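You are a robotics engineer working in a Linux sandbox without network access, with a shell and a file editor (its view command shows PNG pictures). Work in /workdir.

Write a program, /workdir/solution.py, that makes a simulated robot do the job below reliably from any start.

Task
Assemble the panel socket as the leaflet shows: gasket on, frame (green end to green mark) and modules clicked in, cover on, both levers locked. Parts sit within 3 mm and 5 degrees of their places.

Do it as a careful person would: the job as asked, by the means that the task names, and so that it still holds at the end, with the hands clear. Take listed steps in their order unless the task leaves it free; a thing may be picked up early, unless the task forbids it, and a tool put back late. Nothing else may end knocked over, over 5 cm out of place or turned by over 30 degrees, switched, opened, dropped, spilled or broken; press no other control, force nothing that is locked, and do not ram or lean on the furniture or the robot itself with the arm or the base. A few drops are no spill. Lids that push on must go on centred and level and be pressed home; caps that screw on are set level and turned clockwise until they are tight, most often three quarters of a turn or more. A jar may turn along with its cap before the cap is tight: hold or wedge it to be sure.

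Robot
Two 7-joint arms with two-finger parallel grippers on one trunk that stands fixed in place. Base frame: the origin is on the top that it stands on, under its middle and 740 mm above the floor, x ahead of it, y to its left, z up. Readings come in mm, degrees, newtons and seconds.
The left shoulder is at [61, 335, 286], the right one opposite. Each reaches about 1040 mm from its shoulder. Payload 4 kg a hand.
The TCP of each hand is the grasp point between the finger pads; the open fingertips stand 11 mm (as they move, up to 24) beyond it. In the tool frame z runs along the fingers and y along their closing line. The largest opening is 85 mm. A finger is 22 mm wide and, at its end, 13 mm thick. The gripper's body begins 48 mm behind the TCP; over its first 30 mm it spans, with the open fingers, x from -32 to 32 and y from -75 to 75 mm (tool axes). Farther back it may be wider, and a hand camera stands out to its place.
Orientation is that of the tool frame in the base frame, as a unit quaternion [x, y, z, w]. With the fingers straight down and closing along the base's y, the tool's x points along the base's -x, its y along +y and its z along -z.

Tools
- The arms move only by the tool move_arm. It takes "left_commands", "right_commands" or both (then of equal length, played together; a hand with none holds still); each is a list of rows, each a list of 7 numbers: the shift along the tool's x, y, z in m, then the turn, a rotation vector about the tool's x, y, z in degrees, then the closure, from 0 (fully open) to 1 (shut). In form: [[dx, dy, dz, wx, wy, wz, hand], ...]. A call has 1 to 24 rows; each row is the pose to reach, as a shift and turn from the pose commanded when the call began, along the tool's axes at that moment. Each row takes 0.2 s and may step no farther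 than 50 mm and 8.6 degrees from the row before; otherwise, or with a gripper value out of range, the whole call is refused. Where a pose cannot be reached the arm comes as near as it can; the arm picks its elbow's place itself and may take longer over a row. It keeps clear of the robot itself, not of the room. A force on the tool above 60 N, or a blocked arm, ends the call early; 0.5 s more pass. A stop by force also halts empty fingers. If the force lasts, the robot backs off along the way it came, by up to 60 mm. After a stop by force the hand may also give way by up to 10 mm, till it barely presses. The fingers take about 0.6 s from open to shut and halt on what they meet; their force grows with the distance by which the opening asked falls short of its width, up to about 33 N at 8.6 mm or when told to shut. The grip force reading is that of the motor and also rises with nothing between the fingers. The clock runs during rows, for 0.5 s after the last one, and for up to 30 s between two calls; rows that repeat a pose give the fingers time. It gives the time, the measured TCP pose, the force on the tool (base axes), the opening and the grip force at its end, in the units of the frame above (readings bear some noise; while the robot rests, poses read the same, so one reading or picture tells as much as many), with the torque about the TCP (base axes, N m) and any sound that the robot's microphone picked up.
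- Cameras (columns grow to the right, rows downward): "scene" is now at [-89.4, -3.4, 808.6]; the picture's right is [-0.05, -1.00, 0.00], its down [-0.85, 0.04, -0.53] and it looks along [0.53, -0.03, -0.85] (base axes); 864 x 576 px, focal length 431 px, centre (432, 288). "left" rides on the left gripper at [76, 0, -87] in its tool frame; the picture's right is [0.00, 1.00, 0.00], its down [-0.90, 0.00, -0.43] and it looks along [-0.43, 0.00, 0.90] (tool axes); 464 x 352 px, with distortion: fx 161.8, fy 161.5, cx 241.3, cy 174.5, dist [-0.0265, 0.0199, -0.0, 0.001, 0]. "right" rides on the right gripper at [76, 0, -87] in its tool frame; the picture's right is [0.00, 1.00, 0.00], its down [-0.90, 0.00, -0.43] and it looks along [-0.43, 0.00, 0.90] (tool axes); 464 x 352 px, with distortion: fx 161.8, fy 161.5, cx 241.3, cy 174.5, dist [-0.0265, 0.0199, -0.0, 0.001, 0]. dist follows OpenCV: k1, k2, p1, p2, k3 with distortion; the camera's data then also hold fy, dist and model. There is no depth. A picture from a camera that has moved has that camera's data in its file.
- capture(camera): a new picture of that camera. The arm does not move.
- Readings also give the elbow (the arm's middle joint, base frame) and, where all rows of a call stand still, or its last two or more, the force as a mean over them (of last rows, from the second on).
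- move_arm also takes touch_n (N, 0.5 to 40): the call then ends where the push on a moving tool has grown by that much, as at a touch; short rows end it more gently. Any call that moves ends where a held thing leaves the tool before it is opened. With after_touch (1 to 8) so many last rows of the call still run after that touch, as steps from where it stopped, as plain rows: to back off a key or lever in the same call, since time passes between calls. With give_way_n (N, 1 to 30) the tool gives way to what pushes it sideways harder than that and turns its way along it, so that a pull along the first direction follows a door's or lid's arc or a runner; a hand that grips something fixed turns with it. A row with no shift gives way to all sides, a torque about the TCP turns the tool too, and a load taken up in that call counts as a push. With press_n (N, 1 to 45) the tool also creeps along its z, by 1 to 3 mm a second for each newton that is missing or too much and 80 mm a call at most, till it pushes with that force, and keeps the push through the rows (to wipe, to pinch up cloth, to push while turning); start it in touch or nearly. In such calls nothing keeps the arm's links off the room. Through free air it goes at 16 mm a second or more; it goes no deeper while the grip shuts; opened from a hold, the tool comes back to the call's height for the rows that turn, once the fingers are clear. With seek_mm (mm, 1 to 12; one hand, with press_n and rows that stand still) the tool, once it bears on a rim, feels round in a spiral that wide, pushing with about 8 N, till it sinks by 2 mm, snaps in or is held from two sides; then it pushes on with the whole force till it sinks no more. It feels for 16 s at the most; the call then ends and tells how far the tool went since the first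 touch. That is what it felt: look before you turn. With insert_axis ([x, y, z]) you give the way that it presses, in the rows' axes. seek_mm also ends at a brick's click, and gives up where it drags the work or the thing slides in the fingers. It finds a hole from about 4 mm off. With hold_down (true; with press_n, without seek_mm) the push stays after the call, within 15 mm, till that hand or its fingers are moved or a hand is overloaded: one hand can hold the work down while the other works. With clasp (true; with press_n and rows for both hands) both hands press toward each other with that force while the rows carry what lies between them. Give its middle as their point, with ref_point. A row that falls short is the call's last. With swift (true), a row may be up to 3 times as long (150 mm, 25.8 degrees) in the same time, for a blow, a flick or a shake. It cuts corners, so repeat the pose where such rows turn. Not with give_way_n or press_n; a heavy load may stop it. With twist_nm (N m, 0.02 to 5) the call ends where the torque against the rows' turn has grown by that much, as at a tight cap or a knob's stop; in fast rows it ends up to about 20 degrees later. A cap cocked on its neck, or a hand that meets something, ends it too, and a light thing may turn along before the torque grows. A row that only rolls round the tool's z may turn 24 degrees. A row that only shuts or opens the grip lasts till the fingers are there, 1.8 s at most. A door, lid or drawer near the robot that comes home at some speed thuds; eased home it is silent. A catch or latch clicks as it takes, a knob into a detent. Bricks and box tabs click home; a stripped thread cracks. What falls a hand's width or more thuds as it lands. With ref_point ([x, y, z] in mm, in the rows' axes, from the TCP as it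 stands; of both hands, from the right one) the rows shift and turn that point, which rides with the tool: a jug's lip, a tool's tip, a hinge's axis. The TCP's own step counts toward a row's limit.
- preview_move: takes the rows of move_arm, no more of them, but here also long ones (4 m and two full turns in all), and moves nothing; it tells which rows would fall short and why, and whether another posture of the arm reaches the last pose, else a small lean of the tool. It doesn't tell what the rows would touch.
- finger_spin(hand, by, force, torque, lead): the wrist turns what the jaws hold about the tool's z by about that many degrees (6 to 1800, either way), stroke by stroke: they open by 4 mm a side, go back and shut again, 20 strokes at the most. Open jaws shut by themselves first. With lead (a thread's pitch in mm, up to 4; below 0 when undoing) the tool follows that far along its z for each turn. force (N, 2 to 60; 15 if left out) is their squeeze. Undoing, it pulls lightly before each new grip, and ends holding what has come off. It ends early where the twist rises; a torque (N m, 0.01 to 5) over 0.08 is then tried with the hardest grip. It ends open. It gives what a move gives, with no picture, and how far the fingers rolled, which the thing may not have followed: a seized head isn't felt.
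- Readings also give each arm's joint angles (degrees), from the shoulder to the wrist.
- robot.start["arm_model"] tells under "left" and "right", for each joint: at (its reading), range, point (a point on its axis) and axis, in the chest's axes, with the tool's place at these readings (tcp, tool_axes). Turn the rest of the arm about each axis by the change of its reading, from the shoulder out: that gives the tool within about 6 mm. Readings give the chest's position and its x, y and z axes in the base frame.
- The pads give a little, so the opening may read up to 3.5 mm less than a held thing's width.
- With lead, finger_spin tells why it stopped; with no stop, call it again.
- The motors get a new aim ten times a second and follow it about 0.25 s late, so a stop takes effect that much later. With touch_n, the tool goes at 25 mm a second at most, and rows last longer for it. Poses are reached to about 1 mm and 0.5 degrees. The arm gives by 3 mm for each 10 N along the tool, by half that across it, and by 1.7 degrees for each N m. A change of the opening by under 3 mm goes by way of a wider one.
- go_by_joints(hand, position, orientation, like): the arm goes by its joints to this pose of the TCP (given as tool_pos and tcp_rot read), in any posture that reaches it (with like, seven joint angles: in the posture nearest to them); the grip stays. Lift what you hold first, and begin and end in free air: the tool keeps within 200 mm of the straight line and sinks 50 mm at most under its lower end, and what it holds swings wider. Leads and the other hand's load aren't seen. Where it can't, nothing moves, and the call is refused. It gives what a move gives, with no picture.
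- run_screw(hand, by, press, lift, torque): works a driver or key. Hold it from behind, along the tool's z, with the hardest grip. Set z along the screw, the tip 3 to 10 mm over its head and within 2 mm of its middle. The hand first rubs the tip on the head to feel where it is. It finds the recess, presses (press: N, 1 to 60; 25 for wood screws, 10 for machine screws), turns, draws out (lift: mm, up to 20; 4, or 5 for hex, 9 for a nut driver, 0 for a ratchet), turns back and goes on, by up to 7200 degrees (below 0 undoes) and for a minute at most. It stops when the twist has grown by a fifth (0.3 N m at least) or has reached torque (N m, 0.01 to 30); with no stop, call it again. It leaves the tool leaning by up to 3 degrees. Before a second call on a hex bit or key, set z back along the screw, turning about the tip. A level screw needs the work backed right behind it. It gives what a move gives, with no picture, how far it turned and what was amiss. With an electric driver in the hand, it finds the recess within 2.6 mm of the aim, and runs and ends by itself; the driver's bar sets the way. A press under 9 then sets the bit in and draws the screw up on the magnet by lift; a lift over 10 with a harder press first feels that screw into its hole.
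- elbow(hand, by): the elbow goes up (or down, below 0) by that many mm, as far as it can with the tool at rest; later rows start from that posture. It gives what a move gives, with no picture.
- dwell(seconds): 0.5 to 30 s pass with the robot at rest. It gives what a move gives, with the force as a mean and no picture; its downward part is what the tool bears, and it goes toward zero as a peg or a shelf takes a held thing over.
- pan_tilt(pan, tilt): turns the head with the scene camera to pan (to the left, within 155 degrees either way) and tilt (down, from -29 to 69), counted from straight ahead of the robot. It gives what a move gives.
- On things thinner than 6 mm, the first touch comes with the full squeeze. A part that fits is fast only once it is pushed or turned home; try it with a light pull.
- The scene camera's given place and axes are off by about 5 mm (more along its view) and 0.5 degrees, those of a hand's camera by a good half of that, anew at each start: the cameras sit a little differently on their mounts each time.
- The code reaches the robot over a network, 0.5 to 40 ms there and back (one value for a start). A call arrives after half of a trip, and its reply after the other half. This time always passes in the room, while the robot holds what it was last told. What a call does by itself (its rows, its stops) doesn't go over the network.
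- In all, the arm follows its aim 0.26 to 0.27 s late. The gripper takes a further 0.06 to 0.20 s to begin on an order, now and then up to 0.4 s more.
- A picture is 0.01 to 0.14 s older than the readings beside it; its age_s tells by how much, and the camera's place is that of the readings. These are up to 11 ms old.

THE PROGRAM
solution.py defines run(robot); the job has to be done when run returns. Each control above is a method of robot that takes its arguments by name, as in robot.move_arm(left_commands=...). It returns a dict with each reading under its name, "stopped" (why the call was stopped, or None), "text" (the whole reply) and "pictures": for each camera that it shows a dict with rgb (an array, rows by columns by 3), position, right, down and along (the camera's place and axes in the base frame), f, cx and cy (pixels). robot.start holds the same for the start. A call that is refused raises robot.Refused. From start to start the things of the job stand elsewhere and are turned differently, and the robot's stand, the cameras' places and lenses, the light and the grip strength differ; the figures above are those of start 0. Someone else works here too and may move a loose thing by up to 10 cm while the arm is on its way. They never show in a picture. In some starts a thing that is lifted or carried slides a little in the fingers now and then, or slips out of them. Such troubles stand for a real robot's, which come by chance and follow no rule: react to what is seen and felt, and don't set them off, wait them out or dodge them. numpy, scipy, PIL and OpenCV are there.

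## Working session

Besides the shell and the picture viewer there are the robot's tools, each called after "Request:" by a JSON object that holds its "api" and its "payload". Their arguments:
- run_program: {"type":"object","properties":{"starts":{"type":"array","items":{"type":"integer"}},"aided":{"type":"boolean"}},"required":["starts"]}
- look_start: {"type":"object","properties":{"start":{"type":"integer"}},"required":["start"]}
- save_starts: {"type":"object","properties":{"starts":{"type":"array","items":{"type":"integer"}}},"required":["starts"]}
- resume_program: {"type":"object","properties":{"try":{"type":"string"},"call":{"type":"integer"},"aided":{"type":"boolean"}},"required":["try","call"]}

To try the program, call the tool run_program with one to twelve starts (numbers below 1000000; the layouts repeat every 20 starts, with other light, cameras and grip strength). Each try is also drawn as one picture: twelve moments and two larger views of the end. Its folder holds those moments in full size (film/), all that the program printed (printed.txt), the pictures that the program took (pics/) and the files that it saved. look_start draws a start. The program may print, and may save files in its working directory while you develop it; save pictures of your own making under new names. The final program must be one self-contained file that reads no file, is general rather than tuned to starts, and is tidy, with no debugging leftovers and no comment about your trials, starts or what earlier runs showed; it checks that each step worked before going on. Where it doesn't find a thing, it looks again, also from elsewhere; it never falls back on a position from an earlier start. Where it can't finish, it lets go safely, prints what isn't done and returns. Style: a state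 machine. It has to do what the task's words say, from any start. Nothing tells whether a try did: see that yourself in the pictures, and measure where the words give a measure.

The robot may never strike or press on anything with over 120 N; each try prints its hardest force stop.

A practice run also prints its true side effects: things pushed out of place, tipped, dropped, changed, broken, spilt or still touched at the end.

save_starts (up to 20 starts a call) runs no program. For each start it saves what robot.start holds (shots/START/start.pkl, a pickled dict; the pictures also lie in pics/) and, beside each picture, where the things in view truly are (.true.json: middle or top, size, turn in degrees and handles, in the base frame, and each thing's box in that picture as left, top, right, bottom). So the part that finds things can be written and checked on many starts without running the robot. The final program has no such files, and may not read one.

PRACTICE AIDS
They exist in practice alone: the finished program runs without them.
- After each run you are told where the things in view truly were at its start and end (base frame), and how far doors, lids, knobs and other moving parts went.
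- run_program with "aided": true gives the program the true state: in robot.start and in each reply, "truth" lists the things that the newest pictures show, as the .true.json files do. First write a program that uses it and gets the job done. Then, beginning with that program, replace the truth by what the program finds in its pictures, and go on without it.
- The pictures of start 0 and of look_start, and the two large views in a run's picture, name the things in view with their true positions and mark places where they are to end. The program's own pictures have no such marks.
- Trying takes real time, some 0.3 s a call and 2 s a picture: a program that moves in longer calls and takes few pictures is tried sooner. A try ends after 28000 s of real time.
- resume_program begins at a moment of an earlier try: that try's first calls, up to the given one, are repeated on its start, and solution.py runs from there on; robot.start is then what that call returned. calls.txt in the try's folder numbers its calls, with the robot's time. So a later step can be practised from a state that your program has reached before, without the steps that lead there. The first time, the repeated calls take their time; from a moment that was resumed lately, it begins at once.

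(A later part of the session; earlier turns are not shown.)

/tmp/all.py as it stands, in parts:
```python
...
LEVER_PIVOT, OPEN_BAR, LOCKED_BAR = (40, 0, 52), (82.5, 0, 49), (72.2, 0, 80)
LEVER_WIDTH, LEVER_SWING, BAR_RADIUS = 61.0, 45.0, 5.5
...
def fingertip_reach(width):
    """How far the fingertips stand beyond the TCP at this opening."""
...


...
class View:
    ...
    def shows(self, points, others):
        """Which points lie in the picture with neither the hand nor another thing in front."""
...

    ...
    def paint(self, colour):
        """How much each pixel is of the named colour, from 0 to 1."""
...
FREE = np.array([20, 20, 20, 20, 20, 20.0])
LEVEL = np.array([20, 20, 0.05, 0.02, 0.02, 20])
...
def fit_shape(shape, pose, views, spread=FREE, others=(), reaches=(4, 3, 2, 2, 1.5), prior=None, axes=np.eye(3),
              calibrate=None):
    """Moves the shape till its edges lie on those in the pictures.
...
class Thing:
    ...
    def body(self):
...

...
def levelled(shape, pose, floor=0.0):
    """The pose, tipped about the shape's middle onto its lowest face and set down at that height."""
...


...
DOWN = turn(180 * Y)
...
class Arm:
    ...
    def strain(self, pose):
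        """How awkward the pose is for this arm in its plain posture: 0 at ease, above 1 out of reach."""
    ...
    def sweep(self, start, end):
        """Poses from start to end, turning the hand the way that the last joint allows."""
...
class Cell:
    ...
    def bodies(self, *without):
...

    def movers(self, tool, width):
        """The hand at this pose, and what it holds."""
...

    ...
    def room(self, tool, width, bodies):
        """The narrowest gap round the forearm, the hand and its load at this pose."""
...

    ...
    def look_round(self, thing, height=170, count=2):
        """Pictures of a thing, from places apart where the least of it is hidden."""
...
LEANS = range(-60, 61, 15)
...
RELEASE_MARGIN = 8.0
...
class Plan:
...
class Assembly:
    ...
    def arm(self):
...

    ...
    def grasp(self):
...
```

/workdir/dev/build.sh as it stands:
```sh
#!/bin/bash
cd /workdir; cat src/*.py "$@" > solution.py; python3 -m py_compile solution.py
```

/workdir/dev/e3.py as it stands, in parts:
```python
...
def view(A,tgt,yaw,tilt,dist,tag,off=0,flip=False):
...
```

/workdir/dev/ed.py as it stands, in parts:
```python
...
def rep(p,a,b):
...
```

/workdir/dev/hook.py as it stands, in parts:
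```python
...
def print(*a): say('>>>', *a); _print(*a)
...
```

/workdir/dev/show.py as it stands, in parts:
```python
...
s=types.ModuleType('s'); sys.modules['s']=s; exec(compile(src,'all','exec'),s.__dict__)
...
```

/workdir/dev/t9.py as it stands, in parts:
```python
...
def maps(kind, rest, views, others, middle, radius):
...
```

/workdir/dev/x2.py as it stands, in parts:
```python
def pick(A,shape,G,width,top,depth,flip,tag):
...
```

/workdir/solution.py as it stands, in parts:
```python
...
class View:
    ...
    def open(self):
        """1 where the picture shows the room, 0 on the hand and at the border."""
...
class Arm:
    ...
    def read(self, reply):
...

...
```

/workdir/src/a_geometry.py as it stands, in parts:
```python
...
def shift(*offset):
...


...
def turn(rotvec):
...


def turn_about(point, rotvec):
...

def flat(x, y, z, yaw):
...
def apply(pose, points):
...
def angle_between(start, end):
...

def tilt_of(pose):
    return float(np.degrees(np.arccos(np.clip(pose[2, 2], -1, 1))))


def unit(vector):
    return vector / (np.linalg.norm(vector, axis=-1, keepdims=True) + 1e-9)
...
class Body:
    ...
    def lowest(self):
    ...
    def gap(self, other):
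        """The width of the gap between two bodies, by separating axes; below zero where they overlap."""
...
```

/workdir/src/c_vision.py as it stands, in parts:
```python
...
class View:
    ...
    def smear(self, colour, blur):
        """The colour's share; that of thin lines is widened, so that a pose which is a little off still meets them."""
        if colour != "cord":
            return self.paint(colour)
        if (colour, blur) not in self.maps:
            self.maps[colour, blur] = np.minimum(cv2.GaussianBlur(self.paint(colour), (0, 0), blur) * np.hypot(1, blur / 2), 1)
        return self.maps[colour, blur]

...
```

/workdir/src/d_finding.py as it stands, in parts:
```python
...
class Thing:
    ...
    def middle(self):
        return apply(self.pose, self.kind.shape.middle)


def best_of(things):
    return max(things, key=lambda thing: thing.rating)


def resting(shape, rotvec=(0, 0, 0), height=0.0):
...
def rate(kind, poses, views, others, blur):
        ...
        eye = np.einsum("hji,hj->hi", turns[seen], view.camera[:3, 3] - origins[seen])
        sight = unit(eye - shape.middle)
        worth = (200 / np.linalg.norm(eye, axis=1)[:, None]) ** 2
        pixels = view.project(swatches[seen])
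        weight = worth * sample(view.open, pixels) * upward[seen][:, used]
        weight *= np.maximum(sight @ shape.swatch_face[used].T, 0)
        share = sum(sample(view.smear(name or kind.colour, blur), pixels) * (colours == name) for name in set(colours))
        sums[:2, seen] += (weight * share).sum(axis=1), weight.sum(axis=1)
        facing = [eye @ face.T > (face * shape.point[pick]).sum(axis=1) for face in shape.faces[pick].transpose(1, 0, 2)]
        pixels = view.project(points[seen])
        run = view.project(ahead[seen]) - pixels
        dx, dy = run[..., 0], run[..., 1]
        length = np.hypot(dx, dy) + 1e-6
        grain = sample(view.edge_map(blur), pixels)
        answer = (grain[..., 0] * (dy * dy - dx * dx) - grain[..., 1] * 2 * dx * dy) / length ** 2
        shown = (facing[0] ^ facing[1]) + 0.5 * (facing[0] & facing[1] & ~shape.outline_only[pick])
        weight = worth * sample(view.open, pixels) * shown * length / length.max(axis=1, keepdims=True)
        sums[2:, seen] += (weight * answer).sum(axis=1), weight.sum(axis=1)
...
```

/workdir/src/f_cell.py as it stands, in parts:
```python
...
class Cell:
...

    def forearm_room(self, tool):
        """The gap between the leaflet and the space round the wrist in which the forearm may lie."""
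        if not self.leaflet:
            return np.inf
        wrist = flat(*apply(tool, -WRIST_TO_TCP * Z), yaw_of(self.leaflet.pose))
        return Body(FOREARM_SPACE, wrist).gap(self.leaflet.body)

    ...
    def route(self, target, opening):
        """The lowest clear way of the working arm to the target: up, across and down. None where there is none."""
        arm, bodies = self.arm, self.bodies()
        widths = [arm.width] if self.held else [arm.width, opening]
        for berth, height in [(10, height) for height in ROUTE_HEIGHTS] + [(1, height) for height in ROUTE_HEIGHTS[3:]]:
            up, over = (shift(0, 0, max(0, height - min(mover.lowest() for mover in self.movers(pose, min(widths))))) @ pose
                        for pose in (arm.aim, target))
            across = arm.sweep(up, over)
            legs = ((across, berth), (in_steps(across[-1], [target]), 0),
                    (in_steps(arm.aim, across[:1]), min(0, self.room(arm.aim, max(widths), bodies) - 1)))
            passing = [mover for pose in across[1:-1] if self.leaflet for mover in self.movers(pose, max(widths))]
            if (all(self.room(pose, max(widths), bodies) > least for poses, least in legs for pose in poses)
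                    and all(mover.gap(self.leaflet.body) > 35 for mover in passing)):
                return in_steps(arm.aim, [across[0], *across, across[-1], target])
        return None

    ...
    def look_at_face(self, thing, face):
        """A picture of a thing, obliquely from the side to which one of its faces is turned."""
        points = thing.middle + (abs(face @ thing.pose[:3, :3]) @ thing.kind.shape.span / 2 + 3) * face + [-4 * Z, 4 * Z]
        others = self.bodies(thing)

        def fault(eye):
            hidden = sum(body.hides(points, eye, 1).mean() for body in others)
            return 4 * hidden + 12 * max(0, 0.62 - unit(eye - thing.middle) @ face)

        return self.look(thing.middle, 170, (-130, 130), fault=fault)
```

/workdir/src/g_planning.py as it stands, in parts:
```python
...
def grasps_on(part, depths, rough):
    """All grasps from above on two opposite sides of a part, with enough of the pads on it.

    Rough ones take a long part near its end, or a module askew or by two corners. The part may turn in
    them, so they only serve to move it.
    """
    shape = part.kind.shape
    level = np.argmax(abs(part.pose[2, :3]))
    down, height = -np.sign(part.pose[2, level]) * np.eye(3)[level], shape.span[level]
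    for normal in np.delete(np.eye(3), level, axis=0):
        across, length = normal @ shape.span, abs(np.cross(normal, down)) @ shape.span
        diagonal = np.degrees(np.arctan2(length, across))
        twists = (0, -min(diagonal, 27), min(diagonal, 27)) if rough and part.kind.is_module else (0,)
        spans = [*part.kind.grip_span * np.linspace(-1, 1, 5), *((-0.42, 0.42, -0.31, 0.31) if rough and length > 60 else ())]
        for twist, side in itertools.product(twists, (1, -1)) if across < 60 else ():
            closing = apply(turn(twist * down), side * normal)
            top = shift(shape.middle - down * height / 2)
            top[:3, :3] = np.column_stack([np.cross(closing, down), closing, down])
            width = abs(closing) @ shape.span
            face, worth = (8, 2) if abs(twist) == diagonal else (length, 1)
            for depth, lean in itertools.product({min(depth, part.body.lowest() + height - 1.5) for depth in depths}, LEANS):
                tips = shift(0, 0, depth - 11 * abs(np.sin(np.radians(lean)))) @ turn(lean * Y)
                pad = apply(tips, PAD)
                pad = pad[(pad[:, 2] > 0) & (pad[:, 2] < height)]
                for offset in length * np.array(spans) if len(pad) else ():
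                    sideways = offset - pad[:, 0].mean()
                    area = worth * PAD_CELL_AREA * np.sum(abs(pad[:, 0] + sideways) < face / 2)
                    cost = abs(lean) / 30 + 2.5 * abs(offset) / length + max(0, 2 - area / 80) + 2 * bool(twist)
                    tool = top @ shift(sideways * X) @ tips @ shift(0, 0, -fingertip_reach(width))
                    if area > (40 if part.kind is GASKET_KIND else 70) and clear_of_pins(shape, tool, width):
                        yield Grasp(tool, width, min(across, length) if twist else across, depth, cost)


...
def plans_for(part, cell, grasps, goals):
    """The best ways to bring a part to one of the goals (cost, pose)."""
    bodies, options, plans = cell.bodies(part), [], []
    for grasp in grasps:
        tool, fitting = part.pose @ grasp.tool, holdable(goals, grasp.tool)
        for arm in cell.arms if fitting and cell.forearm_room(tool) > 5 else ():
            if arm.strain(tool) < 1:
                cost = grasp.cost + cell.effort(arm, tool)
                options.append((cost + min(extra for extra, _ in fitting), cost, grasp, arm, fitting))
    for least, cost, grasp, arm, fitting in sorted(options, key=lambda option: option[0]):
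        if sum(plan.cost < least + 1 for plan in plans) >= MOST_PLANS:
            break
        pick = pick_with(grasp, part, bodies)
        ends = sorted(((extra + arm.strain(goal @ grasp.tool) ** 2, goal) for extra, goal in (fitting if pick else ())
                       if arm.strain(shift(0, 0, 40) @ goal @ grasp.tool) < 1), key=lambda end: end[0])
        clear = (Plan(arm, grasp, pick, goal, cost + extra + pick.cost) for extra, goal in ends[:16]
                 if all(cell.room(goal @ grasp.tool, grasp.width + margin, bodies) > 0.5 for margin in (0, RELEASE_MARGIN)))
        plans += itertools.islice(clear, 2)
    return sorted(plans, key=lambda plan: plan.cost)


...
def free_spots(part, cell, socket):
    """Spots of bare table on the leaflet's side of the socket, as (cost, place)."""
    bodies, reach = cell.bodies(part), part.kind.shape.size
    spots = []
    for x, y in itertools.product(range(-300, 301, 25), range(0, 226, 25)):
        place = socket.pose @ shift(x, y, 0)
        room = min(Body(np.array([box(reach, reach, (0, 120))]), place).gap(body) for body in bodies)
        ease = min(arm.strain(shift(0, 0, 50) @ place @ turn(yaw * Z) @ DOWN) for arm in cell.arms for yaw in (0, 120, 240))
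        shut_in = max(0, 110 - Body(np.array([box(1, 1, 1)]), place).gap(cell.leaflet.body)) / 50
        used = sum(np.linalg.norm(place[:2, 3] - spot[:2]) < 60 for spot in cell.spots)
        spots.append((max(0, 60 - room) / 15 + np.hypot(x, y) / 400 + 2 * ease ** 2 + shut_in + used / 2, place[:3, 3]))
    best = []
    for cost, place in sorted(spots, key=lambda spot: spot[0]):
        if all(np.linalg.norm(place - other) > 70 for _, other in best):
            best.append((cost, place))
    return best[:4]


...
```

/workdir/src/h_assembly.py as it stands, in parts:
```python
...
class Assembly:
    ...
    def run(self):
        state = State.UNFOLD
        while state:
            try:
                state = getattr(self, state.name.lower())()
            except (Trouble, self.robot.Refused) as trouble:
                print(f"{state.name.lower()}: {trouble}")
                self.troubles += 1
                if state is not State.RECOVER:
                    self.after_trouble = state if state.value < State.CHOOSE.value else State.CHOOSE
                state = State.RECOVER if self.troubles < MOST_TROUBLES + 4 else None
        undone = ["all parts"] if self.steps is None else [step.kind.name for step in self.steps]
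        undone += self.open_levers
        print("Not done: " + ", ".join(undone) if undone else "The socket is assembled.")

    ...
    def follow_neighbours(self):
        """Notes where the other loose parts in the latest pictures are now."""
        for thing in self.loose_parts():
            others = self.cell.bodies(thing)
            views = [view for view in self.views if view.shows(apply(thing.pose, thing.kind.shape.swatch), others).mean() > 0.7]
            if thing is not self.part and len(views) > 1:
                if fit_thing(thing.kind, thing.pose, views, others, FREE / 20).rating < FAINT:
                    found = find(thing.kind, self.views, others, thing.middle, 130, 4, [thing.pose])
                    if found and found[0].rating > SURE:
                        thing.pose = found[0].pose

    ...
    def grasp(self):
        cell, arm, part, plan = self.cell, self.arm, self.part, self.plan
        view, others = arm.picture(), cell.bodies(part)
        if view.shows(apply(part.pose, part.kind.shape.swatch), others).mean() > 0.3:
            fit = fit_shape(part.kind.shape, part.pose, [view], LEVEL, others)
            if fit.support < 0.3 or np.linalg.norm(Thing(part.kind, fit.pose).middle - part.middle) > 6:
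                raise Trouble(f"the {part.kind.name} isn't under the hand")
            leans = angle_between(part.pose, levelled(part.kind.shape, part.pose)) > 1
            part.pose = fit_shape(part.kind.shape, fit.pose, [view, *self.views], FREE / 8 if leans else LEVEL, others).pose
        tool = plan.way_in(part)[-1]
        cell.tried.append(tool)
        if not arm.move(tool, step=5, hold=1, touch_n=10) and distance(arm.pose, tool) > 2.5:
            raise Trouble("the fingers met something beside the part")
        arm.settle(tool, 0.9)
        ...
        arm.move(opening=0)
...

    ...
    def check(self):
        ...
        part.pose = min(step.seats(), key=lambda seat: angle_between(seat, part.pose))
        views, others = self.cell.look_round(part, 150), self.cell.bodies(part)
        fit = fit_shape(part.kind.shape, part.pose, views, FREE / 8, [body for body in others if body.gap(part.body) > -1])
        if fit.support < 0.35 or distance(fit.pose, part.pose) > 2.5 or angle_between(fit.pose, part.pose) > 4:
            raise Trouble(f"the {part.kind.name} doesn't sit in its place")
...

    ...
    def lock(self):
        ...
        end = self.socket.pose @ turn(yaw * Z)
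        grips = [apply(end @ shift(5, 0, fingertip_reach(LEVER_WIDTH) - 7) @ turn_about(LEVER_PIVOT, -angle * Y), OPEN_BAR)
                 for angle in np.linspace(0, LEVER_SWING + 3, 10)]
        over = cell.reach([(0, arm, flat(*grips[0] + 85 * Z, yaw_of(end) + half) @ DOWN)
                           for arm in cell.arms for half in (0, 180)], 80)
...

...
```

```bash
cat /tmp/b1.txt
```

```text
027_start40 55s boa 0.36 d0.8 t0/0
027_start41 47s !!boa 0.14 d13.2 t0/0 | yel rival 0.23 d127.8 t91/0 | pur 0.39 d0.9 t0/0
027_start46 67s yel rival 0.20 d317.0 t17/0
027_start49 65s pur 0.44 d0.7 t0/0 | !!whi none
027_start51 57s gas 0.41 d1.1 t0/0
027_start52 50s !!boa 0.53 d5.4 t0/0 | yel rival 0.24 d238.4 t90/0
027_start57 54s yel rival 0.28 d398.3 t93/0 | whi rival 0.21 d39.6 t90/0
027_start59 49s boa 0.31 d0.5 t0/0 | fra rival 0.24 d513.8 t10/0 | !!blu 0.18 d0.7 t0/0
028_start42 55s yel rival 0.24 d630.0 t90/0
028_start43 49s fra rival 0.23 d206.3 t8/8 | pur 0.45 d0.9 t0/0
028_start44 41s !!boa 0.52 d6.7 t0/0 | ora 0.34 d1.0 t0/0 | !!yel 0.28 d476.4 t90/0 | yel rival 0.28 d0.7 t0/0 | blu 0.33 d1.2 t0/0 | whi rival 0.22 d90.1 t90/0
028_start45 51s yel rival 0.20 d374.7 t100/0 | blu 0.43 d0.2 t0/0 | pur 0.44 d0.8 t0/0
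028_start47 58s yel rival 0.23 d384.0 t90/0 | blu 0.42 d0.8 t0/0
028_start48 61s yel rival 0.20 d347.5 t90/0 | pur 0.43 d0.5 t0/0
028_start50 57s yel rival 0.23 d601.6 t90/0 | !!pur 0.63 d5.1 t4/14
028_start53 51s yel rival 0.36 d648.3 t90/0
030_start60 55s boa 0.42 d0.3 t0/0 | whi rival 0.41 d155.1 t0/0
030_start61 59s !!boa 0.22 d13.5 t0/0 | pur 0.42 d0.4 t0/0
030_start62 54s yel rival 0.22 d625.4 t88/0 | blu 0.40 d0.7 t0/0 | pur 0.41 d1.1 t0/0
030_start63 52s 
030_start64 42s !!boa 0.53 d6.6 t0/0 | yel rival 0.22 d475.3 t90/0 | blu 0.34 d1.2 t0/0 | pur 0.44 d0.9 t0/0
030_start65 42s yel rival 0.29 d364.2 t90/0

real	10m29.815s
user	15m29.485s
sys	4m37.355s
026_start23 n1 med0.68 2s
026_start25 n1 med0.54 1s
026_start26 n1 med0.60 2s
026_start27 n2 med0.97 4s
026_start29 n1 med0.74 1s
026_start31 n1 med0.60 1s
026_start37 n1 med0.77 1s
026_start39 n1 med0.66 2s
027_start40 n1 med0.55 1s
027_start41 n1 med0.84 1s
027_start46 n1 med0.72 1s
027_start49 n1 med0.82 2s
027_start51 n1 med0.61 2s
027_start52 n1 med0.66 1s
027_start57 n1 med0.81 1s
027_start59 n1 med1.17 1s
028_start42 284 gasket 0.13 d16.4 t9/33
028_start42 608 gasket 0.01 d106.1 t0/27
028_start42 n4 med8.52 12s
028_start43 178 gasket 0.42 d0.9 t0/0
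028_start43 n2 med0.82 8s
028_start44 n1 med0.59 3s
028_start45 n1 med0.63 1s
028_start47 n1 med0.82 2s
028_start48 n1 med0.64 2s
028_start50 n2 med1.46 3s
028_start53 n1 med0.66 1s
030_start60 n1 med0.69 1s
030_start61 n1 med0.69 3s
030_start62 n1 med0.60 2s
030_start63 n1 med0.65 1s
030_start64 n1 med0.73 2s
030_start65 n1 med0.79 2s

real	1m10.858s
user	1m16.876s
sys	0m56.529s
```

```bash
cd /workdir; bash dev/build.sh; awk 'length>120 {print FILENAME": "FNR": "length}' src/*.py; python3 - <<'E'
import ast,collections
t=ast.parse(open('/workdir/solution.py').read())
uses=collections.Counter()
for n in ast.walk(t):
    if isinstance(n,ast.Name) and isinstance(n.ctx,ast.Load): uses[n.id]+=1
    if isinstance(n,ast.Attribute) and isinstance(n.ctx,ast.Load): uses[n.attr]+=1
for n in ast.walk(t):
    if isinstance(n,(ast.FunctionDef,ast.ClassDef)) and not uses[n.name]: print('def',n.name)
    if isinstance(n,ast.Name) and isinstance(n.ctx,ast.Store) and not uses[n.id] and n.id!='_': print('var',n.id,n.lineno)
    if isinstance(n,ast.Attribute) and isinstance(n.ctx,ast.Store) and not uses[n.attr]: print('attr',n.attr,n.lineno)
    if isinstance(n,ast.FunctionDef):
        names={x.id for x in ast.walk(n) if isinstance(x,ast.Name)}
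        for a in n.args.args:
            if a.arg not in names and a.arg!='self': print('arg',n.name,a.arg)
E
cat dev/hook.py
```

```text
src/c_vision.py: 151: 127
src/d_finding.py: 95: 121
src/f_cell.py: 47: 124
src/f_cell.py: 153: 121
src/g_planning.py: 92: 126
src/g_planning.py: 99: 125
src/g_planning.py: 174: 124
src/g_planning.py: 192: 124
src/h_assembly.py: 232: 128
src/h_assembly.py: 315: 124
src/h_assembly.py: 434: 123
src/h_assembly.py: 463: 123
def tilt_of
def __init__
def __init__
def __init__
def __init__
def __init__
def locate
def survey
def choose
def search
def orient
def approach
def insert
def press
def check
def set_down
def lock
def recover
def finish


# ---- development hooks
import pickle, time, traceback
np.set_printoptions(suppress=True, precision=1, linewidth=200)
LOG = []
class Dev:
    sups = []; job = None; truth = []; t = 0; calls = 0; last = None; state = ''
OUT = open('dev.txt', 'w')
_print = print
def say(*a): _print(f'[{Dev.calls} {Dev.t:.0f}s]', *a, file=OUT, flush=True)
def print(*a): say('>>>', *a); _print(*a)
JOINTS = []
def fmt(T): return f"{T[:3,3].round(1)} r{rotvec_between(np.eye(4),T).round(1)}"
def rel(T): return inverse(Dev.job.socket.pose) @ T
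def snapshot(job):
    c = job.cell
    kinds = [SOCKET_KIND, LEAFLET_KIND, BOARD_KIND, STAND_KIND, FRAME_KIND, COVER_KIND, GASKET_KIND, *MODULE_KINDS]
    return dict(things=[(kinds.index(t.kind), t.pose.tolist(), t.rating, t.fitted) for t in c.things], floor=c.floor,
                arm=c.arms.index(c.arm), arms=[(a.aim.tolist(), a.mount.tolist(), a.opening) for a in c.arms],
                left=len(job.steps or []), levers=dict(job.open_levers), calls=Dev.calls,
                part=c.things.index(job.part) if job.part in c.things else None,
                held=c.held and (kinds.index(c.held.kind), c.held.pose.tolist()))
def restore(job, d):
    c = job.cell
    kinds = [SOCKET_KIND, LEAFLET_KIND, BOARD_KIND, STAND_KIND, FRAME_KIND, COVER_KIND, GASKET_KIND, *MODULE_KINDS]
    c.things = [Thing(kinds[k], np.array(p), r, f) for k, p, r, f in d['things']]; c.floor = d['floor']; c.arm = c.arms[d['arm']]
    for a, (aim, mount, opening) in zip(c.arms, d['arms']): a.aim, a.mount, a.opening = np.array(aim), np.array(mount), opening
    job.socket = c.things[0]; c.leaflet = c.things[1]; K = {k.colour[0]: k for k in MODULE_KINDS}
    job.steps = steps_for(job.socket.pose, [K[x] for x in 'owbwpy'])[9 - d['left']:]; job.open_levers = d['levers']; Dev.calls = d['calls']
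class Spy:
    def __init__(s, robot): s.r = robot; s.start = robot.start; s.Refused = robot.Refused
    def __getattr__(s, k):
        f = getattr(s.r, k)
        def call(**kw):
            Dev.calls += 1
            r = f(**kw); Dev.t = r.get('t', Dev.t); Dev.last = r
            if 'left_joint angles' in r: JOINTS.append((Dev.calls, k, *[[r[a + x] for x in ('_tool_pos', '_tcp_rot', '_joint angles', '_elbow')] for a in ('left', 'right')]))
            if k == 'capture': Dev.truth = r.get('truth', [])
            if k == 'preview_move' and any('fall short' in x for x in r): say('   preview:', r['text'][:260].replace('\n', ' '))
            if 'left the tool' in str(r.get('stopped')): say('    LOST', r['text'][:400].replace('\n', ' '), fmt(rel(Dev.job.arm.aim)), apply(inverse(Dev.job.socket.pose), r[Dev.job.arm.side + '_tool_pos']), Dev.state)
            if r.get('stopped') or r.get('heard'): say('   ', k, r.get('heard') or '', (r.get('stopped') or '').split('): ')[-1][:60])
            return r
        return call
def true_of(thing, pose=None):
    m = apply(thing.pose if pose is None else pose, thing.kind.shape.middle); w = thing.kind.name.split()[0]
    c = [t for t in Dev.truth if w in t['name'] and (w != 'socket')]
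    if not c: return ''
    t = min(c, key=lambda t: np.linalg.norm(m - t['centre']))
    return f"err{(m - t['centre']).round(1)} tilt{t.get('tilt')}"
def wrap(cls, name, after=None, before=None):
    f = getattr(cls, name)
    def g(self, *a, **k):
        x = before(self, *a, **k) if before else None
        r = f(self, *a, **k)
        if after: after(self, r, x, *a, **k)
        return r
    setattr(cls, name, g)
def keepview(self, r, x, picture, arm=None):
    LOG.append(dict(tag=Dev.state, calls=Dev.calls, png=cv2.imencode('.png', self.rgb.astype(np.uint8))[1], f=self.focal, c=self.centre, lens=self.lens, tool=getattr(self, 'tool', None),
                    mount=arm and arm.mount, side=arm and arm.side, width=arm and arm.width, placed=getattr(self, 'placed', None), truth=Dev.truth, snap=snapshot(Dev.job)))
wrap(View, '__init__', keepview)
SNAPS = []
def enter(name):
    def before(self):
        Dev.state = name
        if name == 'choose': SNAPS.append(snapshot(self)); say('CHOOSE', self.steps[0].kind.name if self.steps else '', f'cpu{time.process_time():.0f}')
    return before
def report(name):
    def after(self, r, x):
        p = self.part
        if name == 'leaflet': say('located', fmt(self.socket.pose), [round(t.rating, 2) for t in self.cell.things], [(apply(self.cell.things[1].pose @ turn(-60 * X), (0, 95, 0))[:2] - t['centre'][:2]).round() for t in Dev.truth if t['name'] == 'leaflet'])
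        if name == 'calibrate': say('socket', fmt(self.socket.pose), [fmt(inverse(NOMINAL_MOUNT) @ a.mount) for a in self.cell.arms], ''.join(s.kind.name[0] for s in self.steps))
        if name == 'survey': say('survey', ' '.join(f'{t.kind.name[:3]}{t.rating:.2f}{rel(shift(t.middle))[:2,3].round().astype(int)}' for t in self.cell.things))
        if name == 'orient': say('  look', p.kind.name, f'{p.rating:.2f}', rel(shift(p.middle))[:3, 3].round(), f'tilt{tilt_of(p.pose):.0f}', true_of(p), len(self.views))
        if name == 'approach' and r is State.GRASP:
            q = self.plan; say('  plan', q.arm.side, self.after_grasp.name, f'cost{q.cost:.1f} g{q.grasp.cost:.1f} p{q.pick.cost:.1f} w{q.grasp.width} open{q.pick.opening} d{q.grasp.depth:.1f} lean{180-tilt_of(p.pose@q.grasp.tool):.0f} slide{q.pick.slide}')
        if name == 'press': say('  pressed', r.name, self.arm.heard_snap)
        if name in ('check', 'lock', 'search', 'set_down', 'recover'): say('  ', name, '->', r.name, true_of(p) if name == 'check' else '')
    return after
for st in State: wrap(Assembly, st.name.lower(), report(st.name.lower()), enter(st.name.lower()))
wrap(Assembly, 'inspect', lambda s, r, x: say('    in hand', fmt(shift(-apply(x, s.cell.held.kind.shape.middle)) @ s.cell.held.pose @ shift(s.cell.held.kind.shape.middle) @ inverse(shift(-x[:3, 3]) @ x)), f'w{s.arm.width} sup{Dev.sups[0]:.2f}/{max(Dev.sups):.2f}', true_of(s.cell.held, s.arm.pose @ s.cell.held.pose)), lambda s: (Dev.sups.clear(), s.cell.held.pose.copy())[1])
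def moved(self, r, x, *a, **k):
    j = Dev.job
    if Dev.state == 'lock' and k.get('touch_n') == 35: say('    arc', self.width, self.force)
    if Dev.state == 'insert' and (k.get('step') == 1.5 or 'seek_mm' in k): say('    seek to' if 'seek_mm' in k else '    down to', f'{j.height_over(j.step.seat):.1f}', self.force, (inverse(j.step.seat) @ self.pose @ j.cell.held.pose)[:2, 3])
    if Dev.state == 'press' and k.get('touch_n'): say('    press', f'{self.pose[2,3]-j.step.seat[2,3]-j.step.top-fingertip_reach(0):.1f}', self.force)
wrap(Arm, 'move', moved)
_fit = fit_shape
def fit_shape(*a, **k):
    f = _fit(*a, **k)
    if 'axes' in k: Dev.sups.append(f.support)
    elif Dev.state in ('check', 'calibrate') or Dev.state == 'grasp' and len(a[2]) == 1 or Dev.state == 'locate' and len(a) == 4: say('    fit', Dev.state, f'{f.support:.2f}', fmt(inverse(a[1]) @ f.pose))
    return f
_lr = lever_reach
def lever_reach(end, view):
    r = _lr(end, view); say('    lever reach', r, apply(inverse(end), view.camera[:3, 3]), [t.get('now') for t in Dev.truth if 'lever' in t['name']]); return r
_holes = holes_on
def holes_on(m, v, o):
    r = _holes(m, v, o)
    if m.pose[2, 2] < .7 or not r or r < .07: say('    holes', m.pose[:3, 2].round(1), r and round(r, 3))
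    return r
_find = find
def find(kind, *a, **k):
    r = _find(kind, *a, **k)
    if Dev.state == 'search' or Dev.state == 'look' and (not r or r[0].rating < SURE): say('    found', ' | '.join(f'{t.rating:.2f} t{tilt_of(t.pose):.0f} {true_of(t)}' for t in r[:3]))
    return r
RESUME = None
def run(robot):
    job = Dev.job = Assembly(Spy(robot)); Dev.state = ''
    if RESUME:
        restore(job, RESUME); job.unfold = lambda: State.CHOOSE
    try: job.run()
    except Exception: traceback.print_exc(); print(traceback.format_exc())
    print('troubles', job.troubles, 'moves', job.moves, f'cpu{time.process_time():.0f}', __import__('resource').getrusage(0).ru_maxrss // 1024, 'MB')
    pickle.dump(LOG, open('log.pkl', 'wb')); pickle.dump(SNAPS, open('snaps.pkl', 'wb')); pickle.dump(JOINTS, open('joints.pkl', 'wb'))
```

```bash
cd /workdir/dev; python3 - <<'E'
from ed import *
Q='/workdir/src/a_geometry.py'
rep(Q,'''def tilt_of(pose):
    return float(np.degrees(np.arccos(np.clip(pose[2, 2], -1, 1))))


''','')
rep(K,"JOINTS = []\n","JOINTS = []\ndef tilt_of(pose): return float(np.degrees(np.arccos(np.clip(pose[2, 2], -1, 1))))\n")
rep(C,'''            self.maps[colour, blur] = np.minimum(cv2.GaussianBlur(self.paint(colour), (0, 0), blur) * np.hypot(1, blur / 2), 1)
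''','''            widened = cv2.GaussianBlur(self.paint(colour), (0, 0), blur) * np.hypot(1, blur / 2)
            self.maps[colour, blur] = np.minimum(widened, 1)
''')
rep(D,'''        facing = [eye @ face.T > (face * shape.point[pick]).sum(axis=1) for face in shape.faces[pick].transpose(1, 0, 2)]
''','''        facing = [eye @ face.T > (face * shape.point[pick]).sum(axis=1) for face in shape.faces[pick].swapaxes(0, 1)]
''')
rep(F,'''            up, over = (shift(0, 0, max(0, height - min(mover.lowest() for mover in self.movers(pose, min(widths))))) @ pose
                        for pose in (arm.aim, target))
            across = arm.sweep(up, over)
''','''            across = arm.sweep(self.raised(arm.aim, min(widths), height), self.raised(target, min(widths), height))
''')
rep(F,'''    def forearm_room(self, tool):''','''    def raised(self, tool, width, height):
        """The pose, lifted as far as it takes to have the hand and its load over that height."""
        return shift(0, 0, max(0, height - min(mover.lowest() for mover in self.movers(tool, width)))) @ tool

    def forearm_room(self, tool):''')
rep(F,'''        points = thing.middle + (abs(face @ thing.pose[:3, :3]) @ thing.kind.shape.span / 2 + 3) * face + [-4 * Z, 4 * Z]
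''','''        to_face = abs(face @ thing.pose[:3, :3]) @ thing.kind.shape.span / 2
        points = thing.middle + (to_face + 3) * face + [-4 * Z, 4 * Z]
''')
rep(G,'''        spans = [*part.kind.grip_span * np.linspace(-1, 1, 5), *((-0.42, 0.42, -0.31, 0.31) if rough and length > 60 else ())]
''','''        ends = (-0.42, 0.42, -0.31, 0.31) if rough and length > 60 else ()
        offsets = length * np.array([*part.kind.grip_span * np.linspace(-1, 1, 5), *ends])
''')
rep(G,"for offset in length * np.array(spans) if len(pad) else ():","for offset in offsets if len(pad) else ():")
rep(G,'''            for depth, lean in itertools.product({min(depth, part.body.lowest() + height - 1.5) for depth in depths}, LEANS):
''','''            for depth, lean in itertools.product(depths, LEANS):
''')
rep(G,'''    for normal in np.delete(np.eye(3), level, axis=0):
''','''    depths = {min(depth, part.body.lowest() + height - 1.5) for depth in depths}
    for normal in np.delete(np.eye(3), level, axis=0):
''')
rep(G,'''        clear = (Plan(arm, grasp, pick, goal, cost + extra + pick.cost) for extra, goal in ends[:16]
                 if all(cell.room(goal @ grasp.tool, grasp.width + margin, bodies) > 0.5 for margin in (0, RELEASE_MARGIN)))
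''','''        widths = (grasp.width, grasp.width + RELEASE_MARGIN)
        clear = (Plan(arm, grasp, pick, goal, cost + extra + pick.cost) for extra, goal in ends[:16]
                 if all(cell.room(goal @ grasp.tool, width, bodies) > 0.5 for width in widths))
''')
rep(G,'''        ease = min(arm.strain(shift(0, 0, 50) @ place @ turn(yaw * Z) @ DOWN) for arm in cell.arms for yaw in (0, 120, 240))
''','''        ease = min(arm.strain(place @ flat(0, 0, 50, yaw) @ DOWN) for arm in cell.arms for yaw in (0, 120, 240))
''')
rep(H,'''            others = self.cell.bodies(thing)
            views = [view for view in self.views if view.shows(apply(thing.pose, thing.kind.shape.swatch), others).mean() > 0.7]
''','''            others = self.cell.bodies(thing)
            views = [view for view in self.views if view.shows(thing.swatches, others).mean() > 0.7]
''')
rep(H,"if view.shows(apply(part.pose, part.kind.shape.swatch), others).mean() > 0.3:","if view.shows(part.swatches, others).mean() > 0.3:")
rep(D,'''        return apply(self.pose, self.kind.shape.middle)

''','''        return apply(self.pose, self.kind.shape.middle)

    @property
    def swatches(self):
        return apply(self.pose, self.kind.shape.swatch)

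''')
rep(H,'''            leans = angle_between(part.pose, levelled(part.kind.shape, part.pose)) > 1
            part.pose = fit_shape(part.kind.shape, fit.pose, [view, *self.views], FREE / 8 if leans else LEVEL, others).pose
''','''            spread = FREE / 8 if angle_between(part.pose, levelled(part.kind.shape, part.pose)) > 1 else LEVEL
            part.pose = fit_shape(part.kind.shape, fit.pose, [view, *self.views], spread, others).pose
''')
rep(H,'''        views, others = self.cell.look_round(part, 150), self.cell.bodies(part)
        fit = fit_shape(part.kind.shape, part.pose, views, FREE / 8, [body for body in others if body.gap(part.body) > -1])
''','''        others = [body for body in self.cell.bodies(part) if body.gap(part.body) > -1]
        fit = fit_shape(part.kind.shape, part.pose, self.cell.look_round(part, 150), FREE / 8, others)
''')
rep(H,'''        grips = [apply(end @ shift(5, 0, fingertip_reach(LEVER_WIDTH) - 7) @ turn_about(LEVER_PIVOT, -angle * Y), OPEN_BAR)
                 for angle in np.linspace(0, LEVER_SWING + 3, 10)]
''','''        bars = [apply(turn_about(LEVER_PIVOT, -angle * Y), OPEN_BAR) for angle in np.linspace(0, LEVER_SWING + 3, 10)]
        grips = apply(end @ shift(5, 0, fingertip_reach(LEVER_WIDTH) - 7), bars)
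''')
rep(H,"except (Trouble, self.robot.Refused) as trouble:","except (Trouble, self.robot.Refused, ValueError) as trouble:")
E
grep -n "import\|s\.tilt_of\|s=" t3.py | head; grep -ln "tilt_of" *.py; bash build.sh; cd ..; awk 'length>120 {print FILENAME": "FNR": "length}' src/*.py
```

```text
1:import sys,time; sys.path.insert(0,'dev')
2:from show import *
3:np.set_printoptions(suppress=True,precision=1,linewidth=200)
12:    tl=s.tilt_of(th.pose); tl=min(tl,180-tl)
19:  names=sys.argv[1].split(',')
bench.py
hook.py
j1.py
p1.py
t3.py
t4.py
u17.py
u4.py
w1.py
w2.py
w3.py
y2.py
y5.py
y6.py
z1.py
z2.py
```

```bash
cd /workdir/dev; head -12 show.py; echo "s.tilt_of = lambda pose: float(np.degrees(np.arccos(np.clip(pose[2, 2], -1, 1))))" >> show.py; python3 -c "
from lg import *
print(s.tilt_of(np.eye(4)))"; bash build.sh dev/hook.py dev/drop.py; tail -3 ../solution.py
```

```text
import sys; sys.path.insert(0,'/workdir'); sys.path.insert(0,'/workdir/dev')
import pickle, glob, numpy as np, cv2, types
from sheet import sheet
src=''.join(open(f).read() for f in sorted(glob.glob(__import__('os').environ.get('SRC','/workdir/src')+'/*.py')))
s=types.ModuleType('s'); sys.modules['s']=s; exec(compile(src,'all','exec'),s.__dict__)
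open('/tmp/all.py','w').write(src)
class FA:
    pass
ARMS={}
def mkview(l,mount=None,arm=None):
    pic=dict(rgb=l['rgb'] if 'rgb' in l else cv2.imdecode(l['png'],1),f=l['f'][0],fy=l['f'][1],cx=l['c'][0],cy=l['c'][1],dist=l['lens'])
    if l['side']:
0.0
    raise Trouble('dropped')
Assembly.carry = carry
SEED, FIRSTS, SKIP, MODULES = 0, [0, 0, 0, 1, 1, 2], (), 0.5
```

Request:
{"api": "run_program", "payload": {"starts": [66,67,68,69,70,71], "aided": true}}

```text
start 66: the program ran to its end; ended at 2126 s after 1260 calls; force stops 0; side effects: none; picture: runs/031_start66/film.png
truly, at the start (base frame, mm): gasket middle [326.0, 190.0, 17.0], turned 129.0 degrees; socket cover middle [241.0, 35.0, 31.0], turned -85.0 degrees; module frame middle [351.0, -54.0, 11.0], turned -50.0 degrees; orange power module middle [698.0, -237.0, 17.0], turned -146.0 degrees; white signal module middle [629.0, -27.0, 17.0], turned 70.0 degrees; blue air module middle [486.0, 128.0, 17.0], turned -173.0 degrees; white signal module middle [602.0, -288.0, 17.0], turned -102.0 degrees; purple data module middle [562.0, 86.0, 17.0], turned 180.0 degrees; yellow brake module middle [463.0, -94.0, 17.0], turned 83.0 degrees; right locking lever middle [408.0, 87.0, 52.0], turned to 45.0 degrees (shut 0.0, open 45.0); leaflet middle [269.0, -264.0, 133.0], turned 135.0 degrees; left locking lever middle [511.0, -17.0, 52.0], turned to 45.0 degrees (shut 0.0, open 45.0); module stand middle [605.0, -152.0, 6.0], turned 135.0 degrees; ribbed parts board middle [261.0, 136.0, 7.0], turned 129.0 degrees
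truly, at the end (base frame, mm): gasket middle [459.0, 36.0, 65.0], turned 135.0 degrees; socket cover middle [460.0, 36.0, 88.0], turned 135.0 degrees; module frame middle [459.0, 36.0, 75.0], turned 135.0 degrees; orange power module middle [491.0, 4.0, 84.0], turned -45.0 degrees; white signal module middle [453.0, 42.0, 84.0], turned -45.0 degrees; white signal module middle [478.0, 17.0, 84.0], turned -45.0 degrees; yellow brake module middle [428.0, 67.0, 84.0], turned 135.0 degrees; connector hood middle [494.0, -719.0, 28.0], turned 140.0 degrees
truly, parts that move: right locking lever turns from 0 (shut) to 45 (open) degrees: 45 at the start, -0 to 45 on the way, 0 at the end; left locking lever turns from 0 (shut) to 45 (open) degrees: 45 at the start, -0 to 45 on the way, 0 at the end
insert: dropped
insert: dropped
insert: dropped
insert: dropped
look: the white module is no longer where it was
insert: dropped
insert: dropped
The socket is assembled.
troubles 1 moves 0 cpu547 395 MB

start 67: the program ran to its end; ended at 1726 s after 987 calls; force stops 0; side effects: none; picture: runs/031_start67/film.png
truly, at the start (base frame, mm): gasket middle [423.0, 155.0, 17.0], turned 121.0 degrees; socket cover middle [411.0, -62.0, 28.0], turned -110.0 degrees; module frame middle [355.0, 135.0, 25.0], turned -71.0 degrees; orange power module middle [770.0, -336.0, 17.0], turned 96.0 degrees; white signal module middle [591.0, 14.0, 17.0], turned 59.0 degrees; blue air module middle [629.0, -170.0, 23.0], turned -125.0 degrees; white signal module middle [479.0, -150.0, 17.0], turned -98.0 degrees; purple data module middle [367.0, -185.0, 17.0], turned -78.0 degrees; yellow brake module middle [551.0, -270.0, 17.0], turned 47.0 degrees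; right locking lever middle [478.0, 16.0, 52.0], turned to 45.0 degrees (shut 0.0, open 45.0); ribbed parts board middle [351.0, 111.0, 7.0], turned 121.0 degrees; leaflet middle [274.0, -294.0, 133.0], turned 133.0 degrees; left locking lever middle [582.0, -87.0, 52.0], turned to 45.0 degrees (shut 0.0, open 45.0); module stand middle [646.0, -197.0, 6.0], turned 129.0 degrees
truly, at the end (base frame, mm): gasket middle [531.0, -35.0, 65.0], turned -45.0 degrees; socket cover middle [531.0, -35.0, 88.0], turned 135.0 degrees; module frame middle [529.0, -34.0, 75.0], turned 135.0 degrees; orange power module middle [562.0, -66.0, 84.0], turned 135.0 degrees; white signal module middle [524.0, -29.0, 84.0], turned -45.0 degrees; blue air module middle [537.0, -42.0, 84.0], turned 135.0 degrees; white signal module middle [549.0, -54.0, 84.0], turned -45.0 degrees; purple data module middle [512.0, -17.0, 84.0], turned -45.0 degrees; yellow brake module middle [499.0, -4.0, 84.0], turned 135.0 degrees
truly, parts that move: right locking lever turns from 0 (shut) to 45 (open) degrees: 45 at the start, -0 to 45 on the way, -0 at the end; left locking lever turns from 0 (shut) to 45 (open) degrees: 45 at the start, -0 to 45 on the way, 0 at the end
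insert: dropped
insert: dropped
insert: dropped
insert: the right arm was stopped on its way
look: the blue module is no longer where it was
insert: dropped
insert: dropped
The socket is assembled.
troubles 2 moves 0 cpu451 411 MB

start 68: the program ran to its end; ended at 1312 s after 769 calls; force stops 0; side effects: none; picture: runs/031_start68/film.png
truly, at the start (base frame, mm): gasket middle [467.0, 130.0, 17.0], turned 117.0 degrees; socket cover middle [281.0, 42.0, 27.0], turned -56.0 degrees; module frame middle [432.0, 8.0, 26.0], turned 93.0 degrees; orange power module middle [800.0, -273.0, 17.0], turned 115.0 degrees; white signal module middle [501.0, -110.0, 17.0], turned 36.0 degrees; blue air module middle [483.0, -159.0, 17.0], turned 41.0 degrees; white signal module middle [624.0, 6.0, 17.0], turned -97.0 degrees; purple data module middle [397.0, -138.0, 17.0], turned 29.0 degrees; yellow brake module middle [665.0, -87.0, 17.0], turned -162.0 degrees; leaflet middle [253.0, -249.0, 133.0], turned 136.0 degrees; left locking lever middle [582.0, -87.0, 52.0], turned to 45.0 degrees (shut 0.0, open 45.0); right locking lever middle [478.0, 16.0, 52.0], turned to 45.0 degrees (shut 0.0, open 45.0); ribbed parts board middle [391.0, 92.0, 7.0], turned 117.0 degrees; module stand middle [675.0, -223.0, 6.0], turned 135.0 degrees
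truly, at the end (base frame, mm): gasket middle [530.0, -35.0, 65.0], turned -45.0 degrees; socket cover middle [530.0, -35.0, 88.0], turned -45.0 degrees; module frame middle [529.0, -34.0, 75.0], turned 135.0 degrees; orange power module middle [561.0, -66.0, 84.0], turned 136.0 degrees; white signal module middle [549.0, -54.0, 84.0], turned -45.0 degrees; blue air module middle [537.0, -42.0, 84.0], turned 135.0 degrees; white signal module middle [524.0, -29.0, 84.0], turned -45.0 degrees; purple data module middle [512.0, -17.0, 84.0], turned -45.0 degrees; yellow brake module middle [499.0, -4.0, 84.0], turned -45.0 degrees
truly, parts that move: left locking lever turns from 0 (shut) to 45 (open) degrees: 45 at the start, -0 to 45 on the way, -0 at the end; right locking lever turns from 0 (shut) to 45 (open) degrees: 45 at the start, -0 to 45 on the way, -0 at the end
insert: dropped
look: the frame is no longer where it was
set_down: the right arm was stopped on its way
insert: dropped
insert: dropped
The socket is assembled.
troubles 2 moves 0 cpu326 405 MB

start 69: the program ran to its end; ended at 2141 s after 1181 calls; force stops 0; side effects: none; picture: runs/031_start69/film.png
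truly, at the start (base frame, mm): gasket middle [287.0, 188.0, 17.0], turned 135.0 degrees; socket cover middle [113.0, 116.0, 30.0], turned 147.0 degrees; module frame middle [559.0, 55.0, 11.0], turned 134.0 degrees; orange power module middle [560.0, -271.0, 17.0], turned -132.0 degrees; white signal module middle [525.0, -31.0, 17.0], turned -12.0 degrees; blue air module middle [455.0, -181.0, 17.0], turned -64.0 degrees; white signal module middle [326.0, 54.0, 17.0], turned -113.0 degrees; purple data module middle [316.0, -89.0, 17.0], turned 100.0 degrees; yellow brake module middle [412.0, -82.0, 17.0], turned 88.0 degrees; left locking lever middle [511.0, -17.0, 52.0], turned to 45.0 degrees (shut 0.0, open 45.0); right locking lever middle [408.0, 87.0, 52.0], turned to 45.0 degrees (shut 0.0, open 45.0); leaflet middle [228.0, -247.0, 133.0], turned 131.0 degrees; module stand middle [605.0, -152.0, 6.0], turned 135.0 degrees; ribbed parts board middle [227.0, 128.0, 7.0], turned 135.0 degrees
truly, at the end (base frame, mm): gasket middle [460.0, 35.0, 65.0], turned 135.0 degrees; socket cover middle [183.0, -62.0, 21.0], turned -176.0 degrees; module frame middle [459.0, 36.0, 75.0], turned 135.0 degrees; orange power module middle [491.0, 4.0, 84.0], turned -44.0 degrees; white signal module middle [453.0, 42.0, 84.0], turned 135.0 degrees; blue air module middle [466.0, 29.0, 84.0], turned -46.0 degrees; white signal module middle [478.0, 17.0, 84.0], turned -44.0 degrees; purple data module middle [441.0, 54.0, 84.0], turned 135.0 degrees; yellow brake module middle [429.0, 67.0, 84.0], turned 135.0 degrees; connector hood middle [494.0, -719.0, 28.0], turned 140.0 degrees
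truly, parts that move: left locking lever turns from 0 (shut) to 45 (open) degrees: 45 at the start, 45 to 45 on the way, 45 at the end; right locking lever turns from 0 (shut) to 45 (open) degrees: 45 at the start, 45 to 45 on the way, 45 at the end
search: the white module isn't found
insert: dropped
grasp: the fingers met something beside the part
insert: dropped
insert: dropped
insert: dropped
search: the cover isn't found
search: the cover isn't found
search: the cover isn't found
search: the cover isn't found
search: the cover isn't found
search: the cover isn't found
Not done: cover, lever at the green end, lever at the plain end
troubles 8 moves 0 cpu648 433 MB

start 70: the program ran to its end; ended at 2733 s after 1466 calls; force stops 0; side effects: none; picture: runs/031_start70/film.png
truly, at the start (base frame, mm): gasket middle [711.0, 138.0, 17.0], turned 67.0 degrees; socket cover middle [522.0, 90.0, 21.0], turned 176.0 degrees; module frame middle [668.0, 266.0, 14.0], turned -157.0 degrees; orange power module middle [345.0, 39.0, 17.0], turned 108.0 degrees; white signal module middle [292.0, -41.0, 17.0], turned 32.0 degrees; blue air module middle [151.0, 12.0, 17.0], turned 33.0 degrees; white signal module middle [584.0, -66.0, 17.0], turned -86.0 degrees; purple data module middle [373.0, -157.0, 20.0], turned 112.0 degrees; yellow brake module middle [235.0, -304.0, 17.0], turned 41.0 degrees; left locking lever middle [408.0, -87.0, 52.0], turned to 45.0 degrees (shut 0.0, open 45.0); leaflet middle [317.0, 264.0, 133.0], turned 56.0 degrees; right locking lever middle [511.0, 16.0, 52.0], turned to 45.0 degrees (shut 0.0, open 45.0); module stand middle [265.0, -168.0, 6.0], turned 45.0 degrees
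truly, at the end (base frame, mm): socket cover middle [460.0, -35.0, 88.0], turned -135.0 degrees
truly, parts that move: left locking lever turns from 0 (shut) to 45 (open) degrees: 45 at the start, -0 to 45 on the way, -0 at the end; right locking lever turns from 0 (shut) to 45 (open) degrees: 45 at the start, -0 to 45 on the way, 0 at the end
check: the gasket doesn't sit in its place
insert: dropped
insert: dropped
insert: dropped
set_down: the right arm was stopped on its way
set_down: the left arm was stopped on its way
insert: dropped
insert: dropped
set_down: the right arm was stopped on its way
set_down: the left arm was stopped on its way
set_down: the left arm was stopped on its way
insert: dropped
The socket is assembled.
troubles 6 moves 0 cpu583 416 MB

start 71: the simulator could not run this start; take another
```

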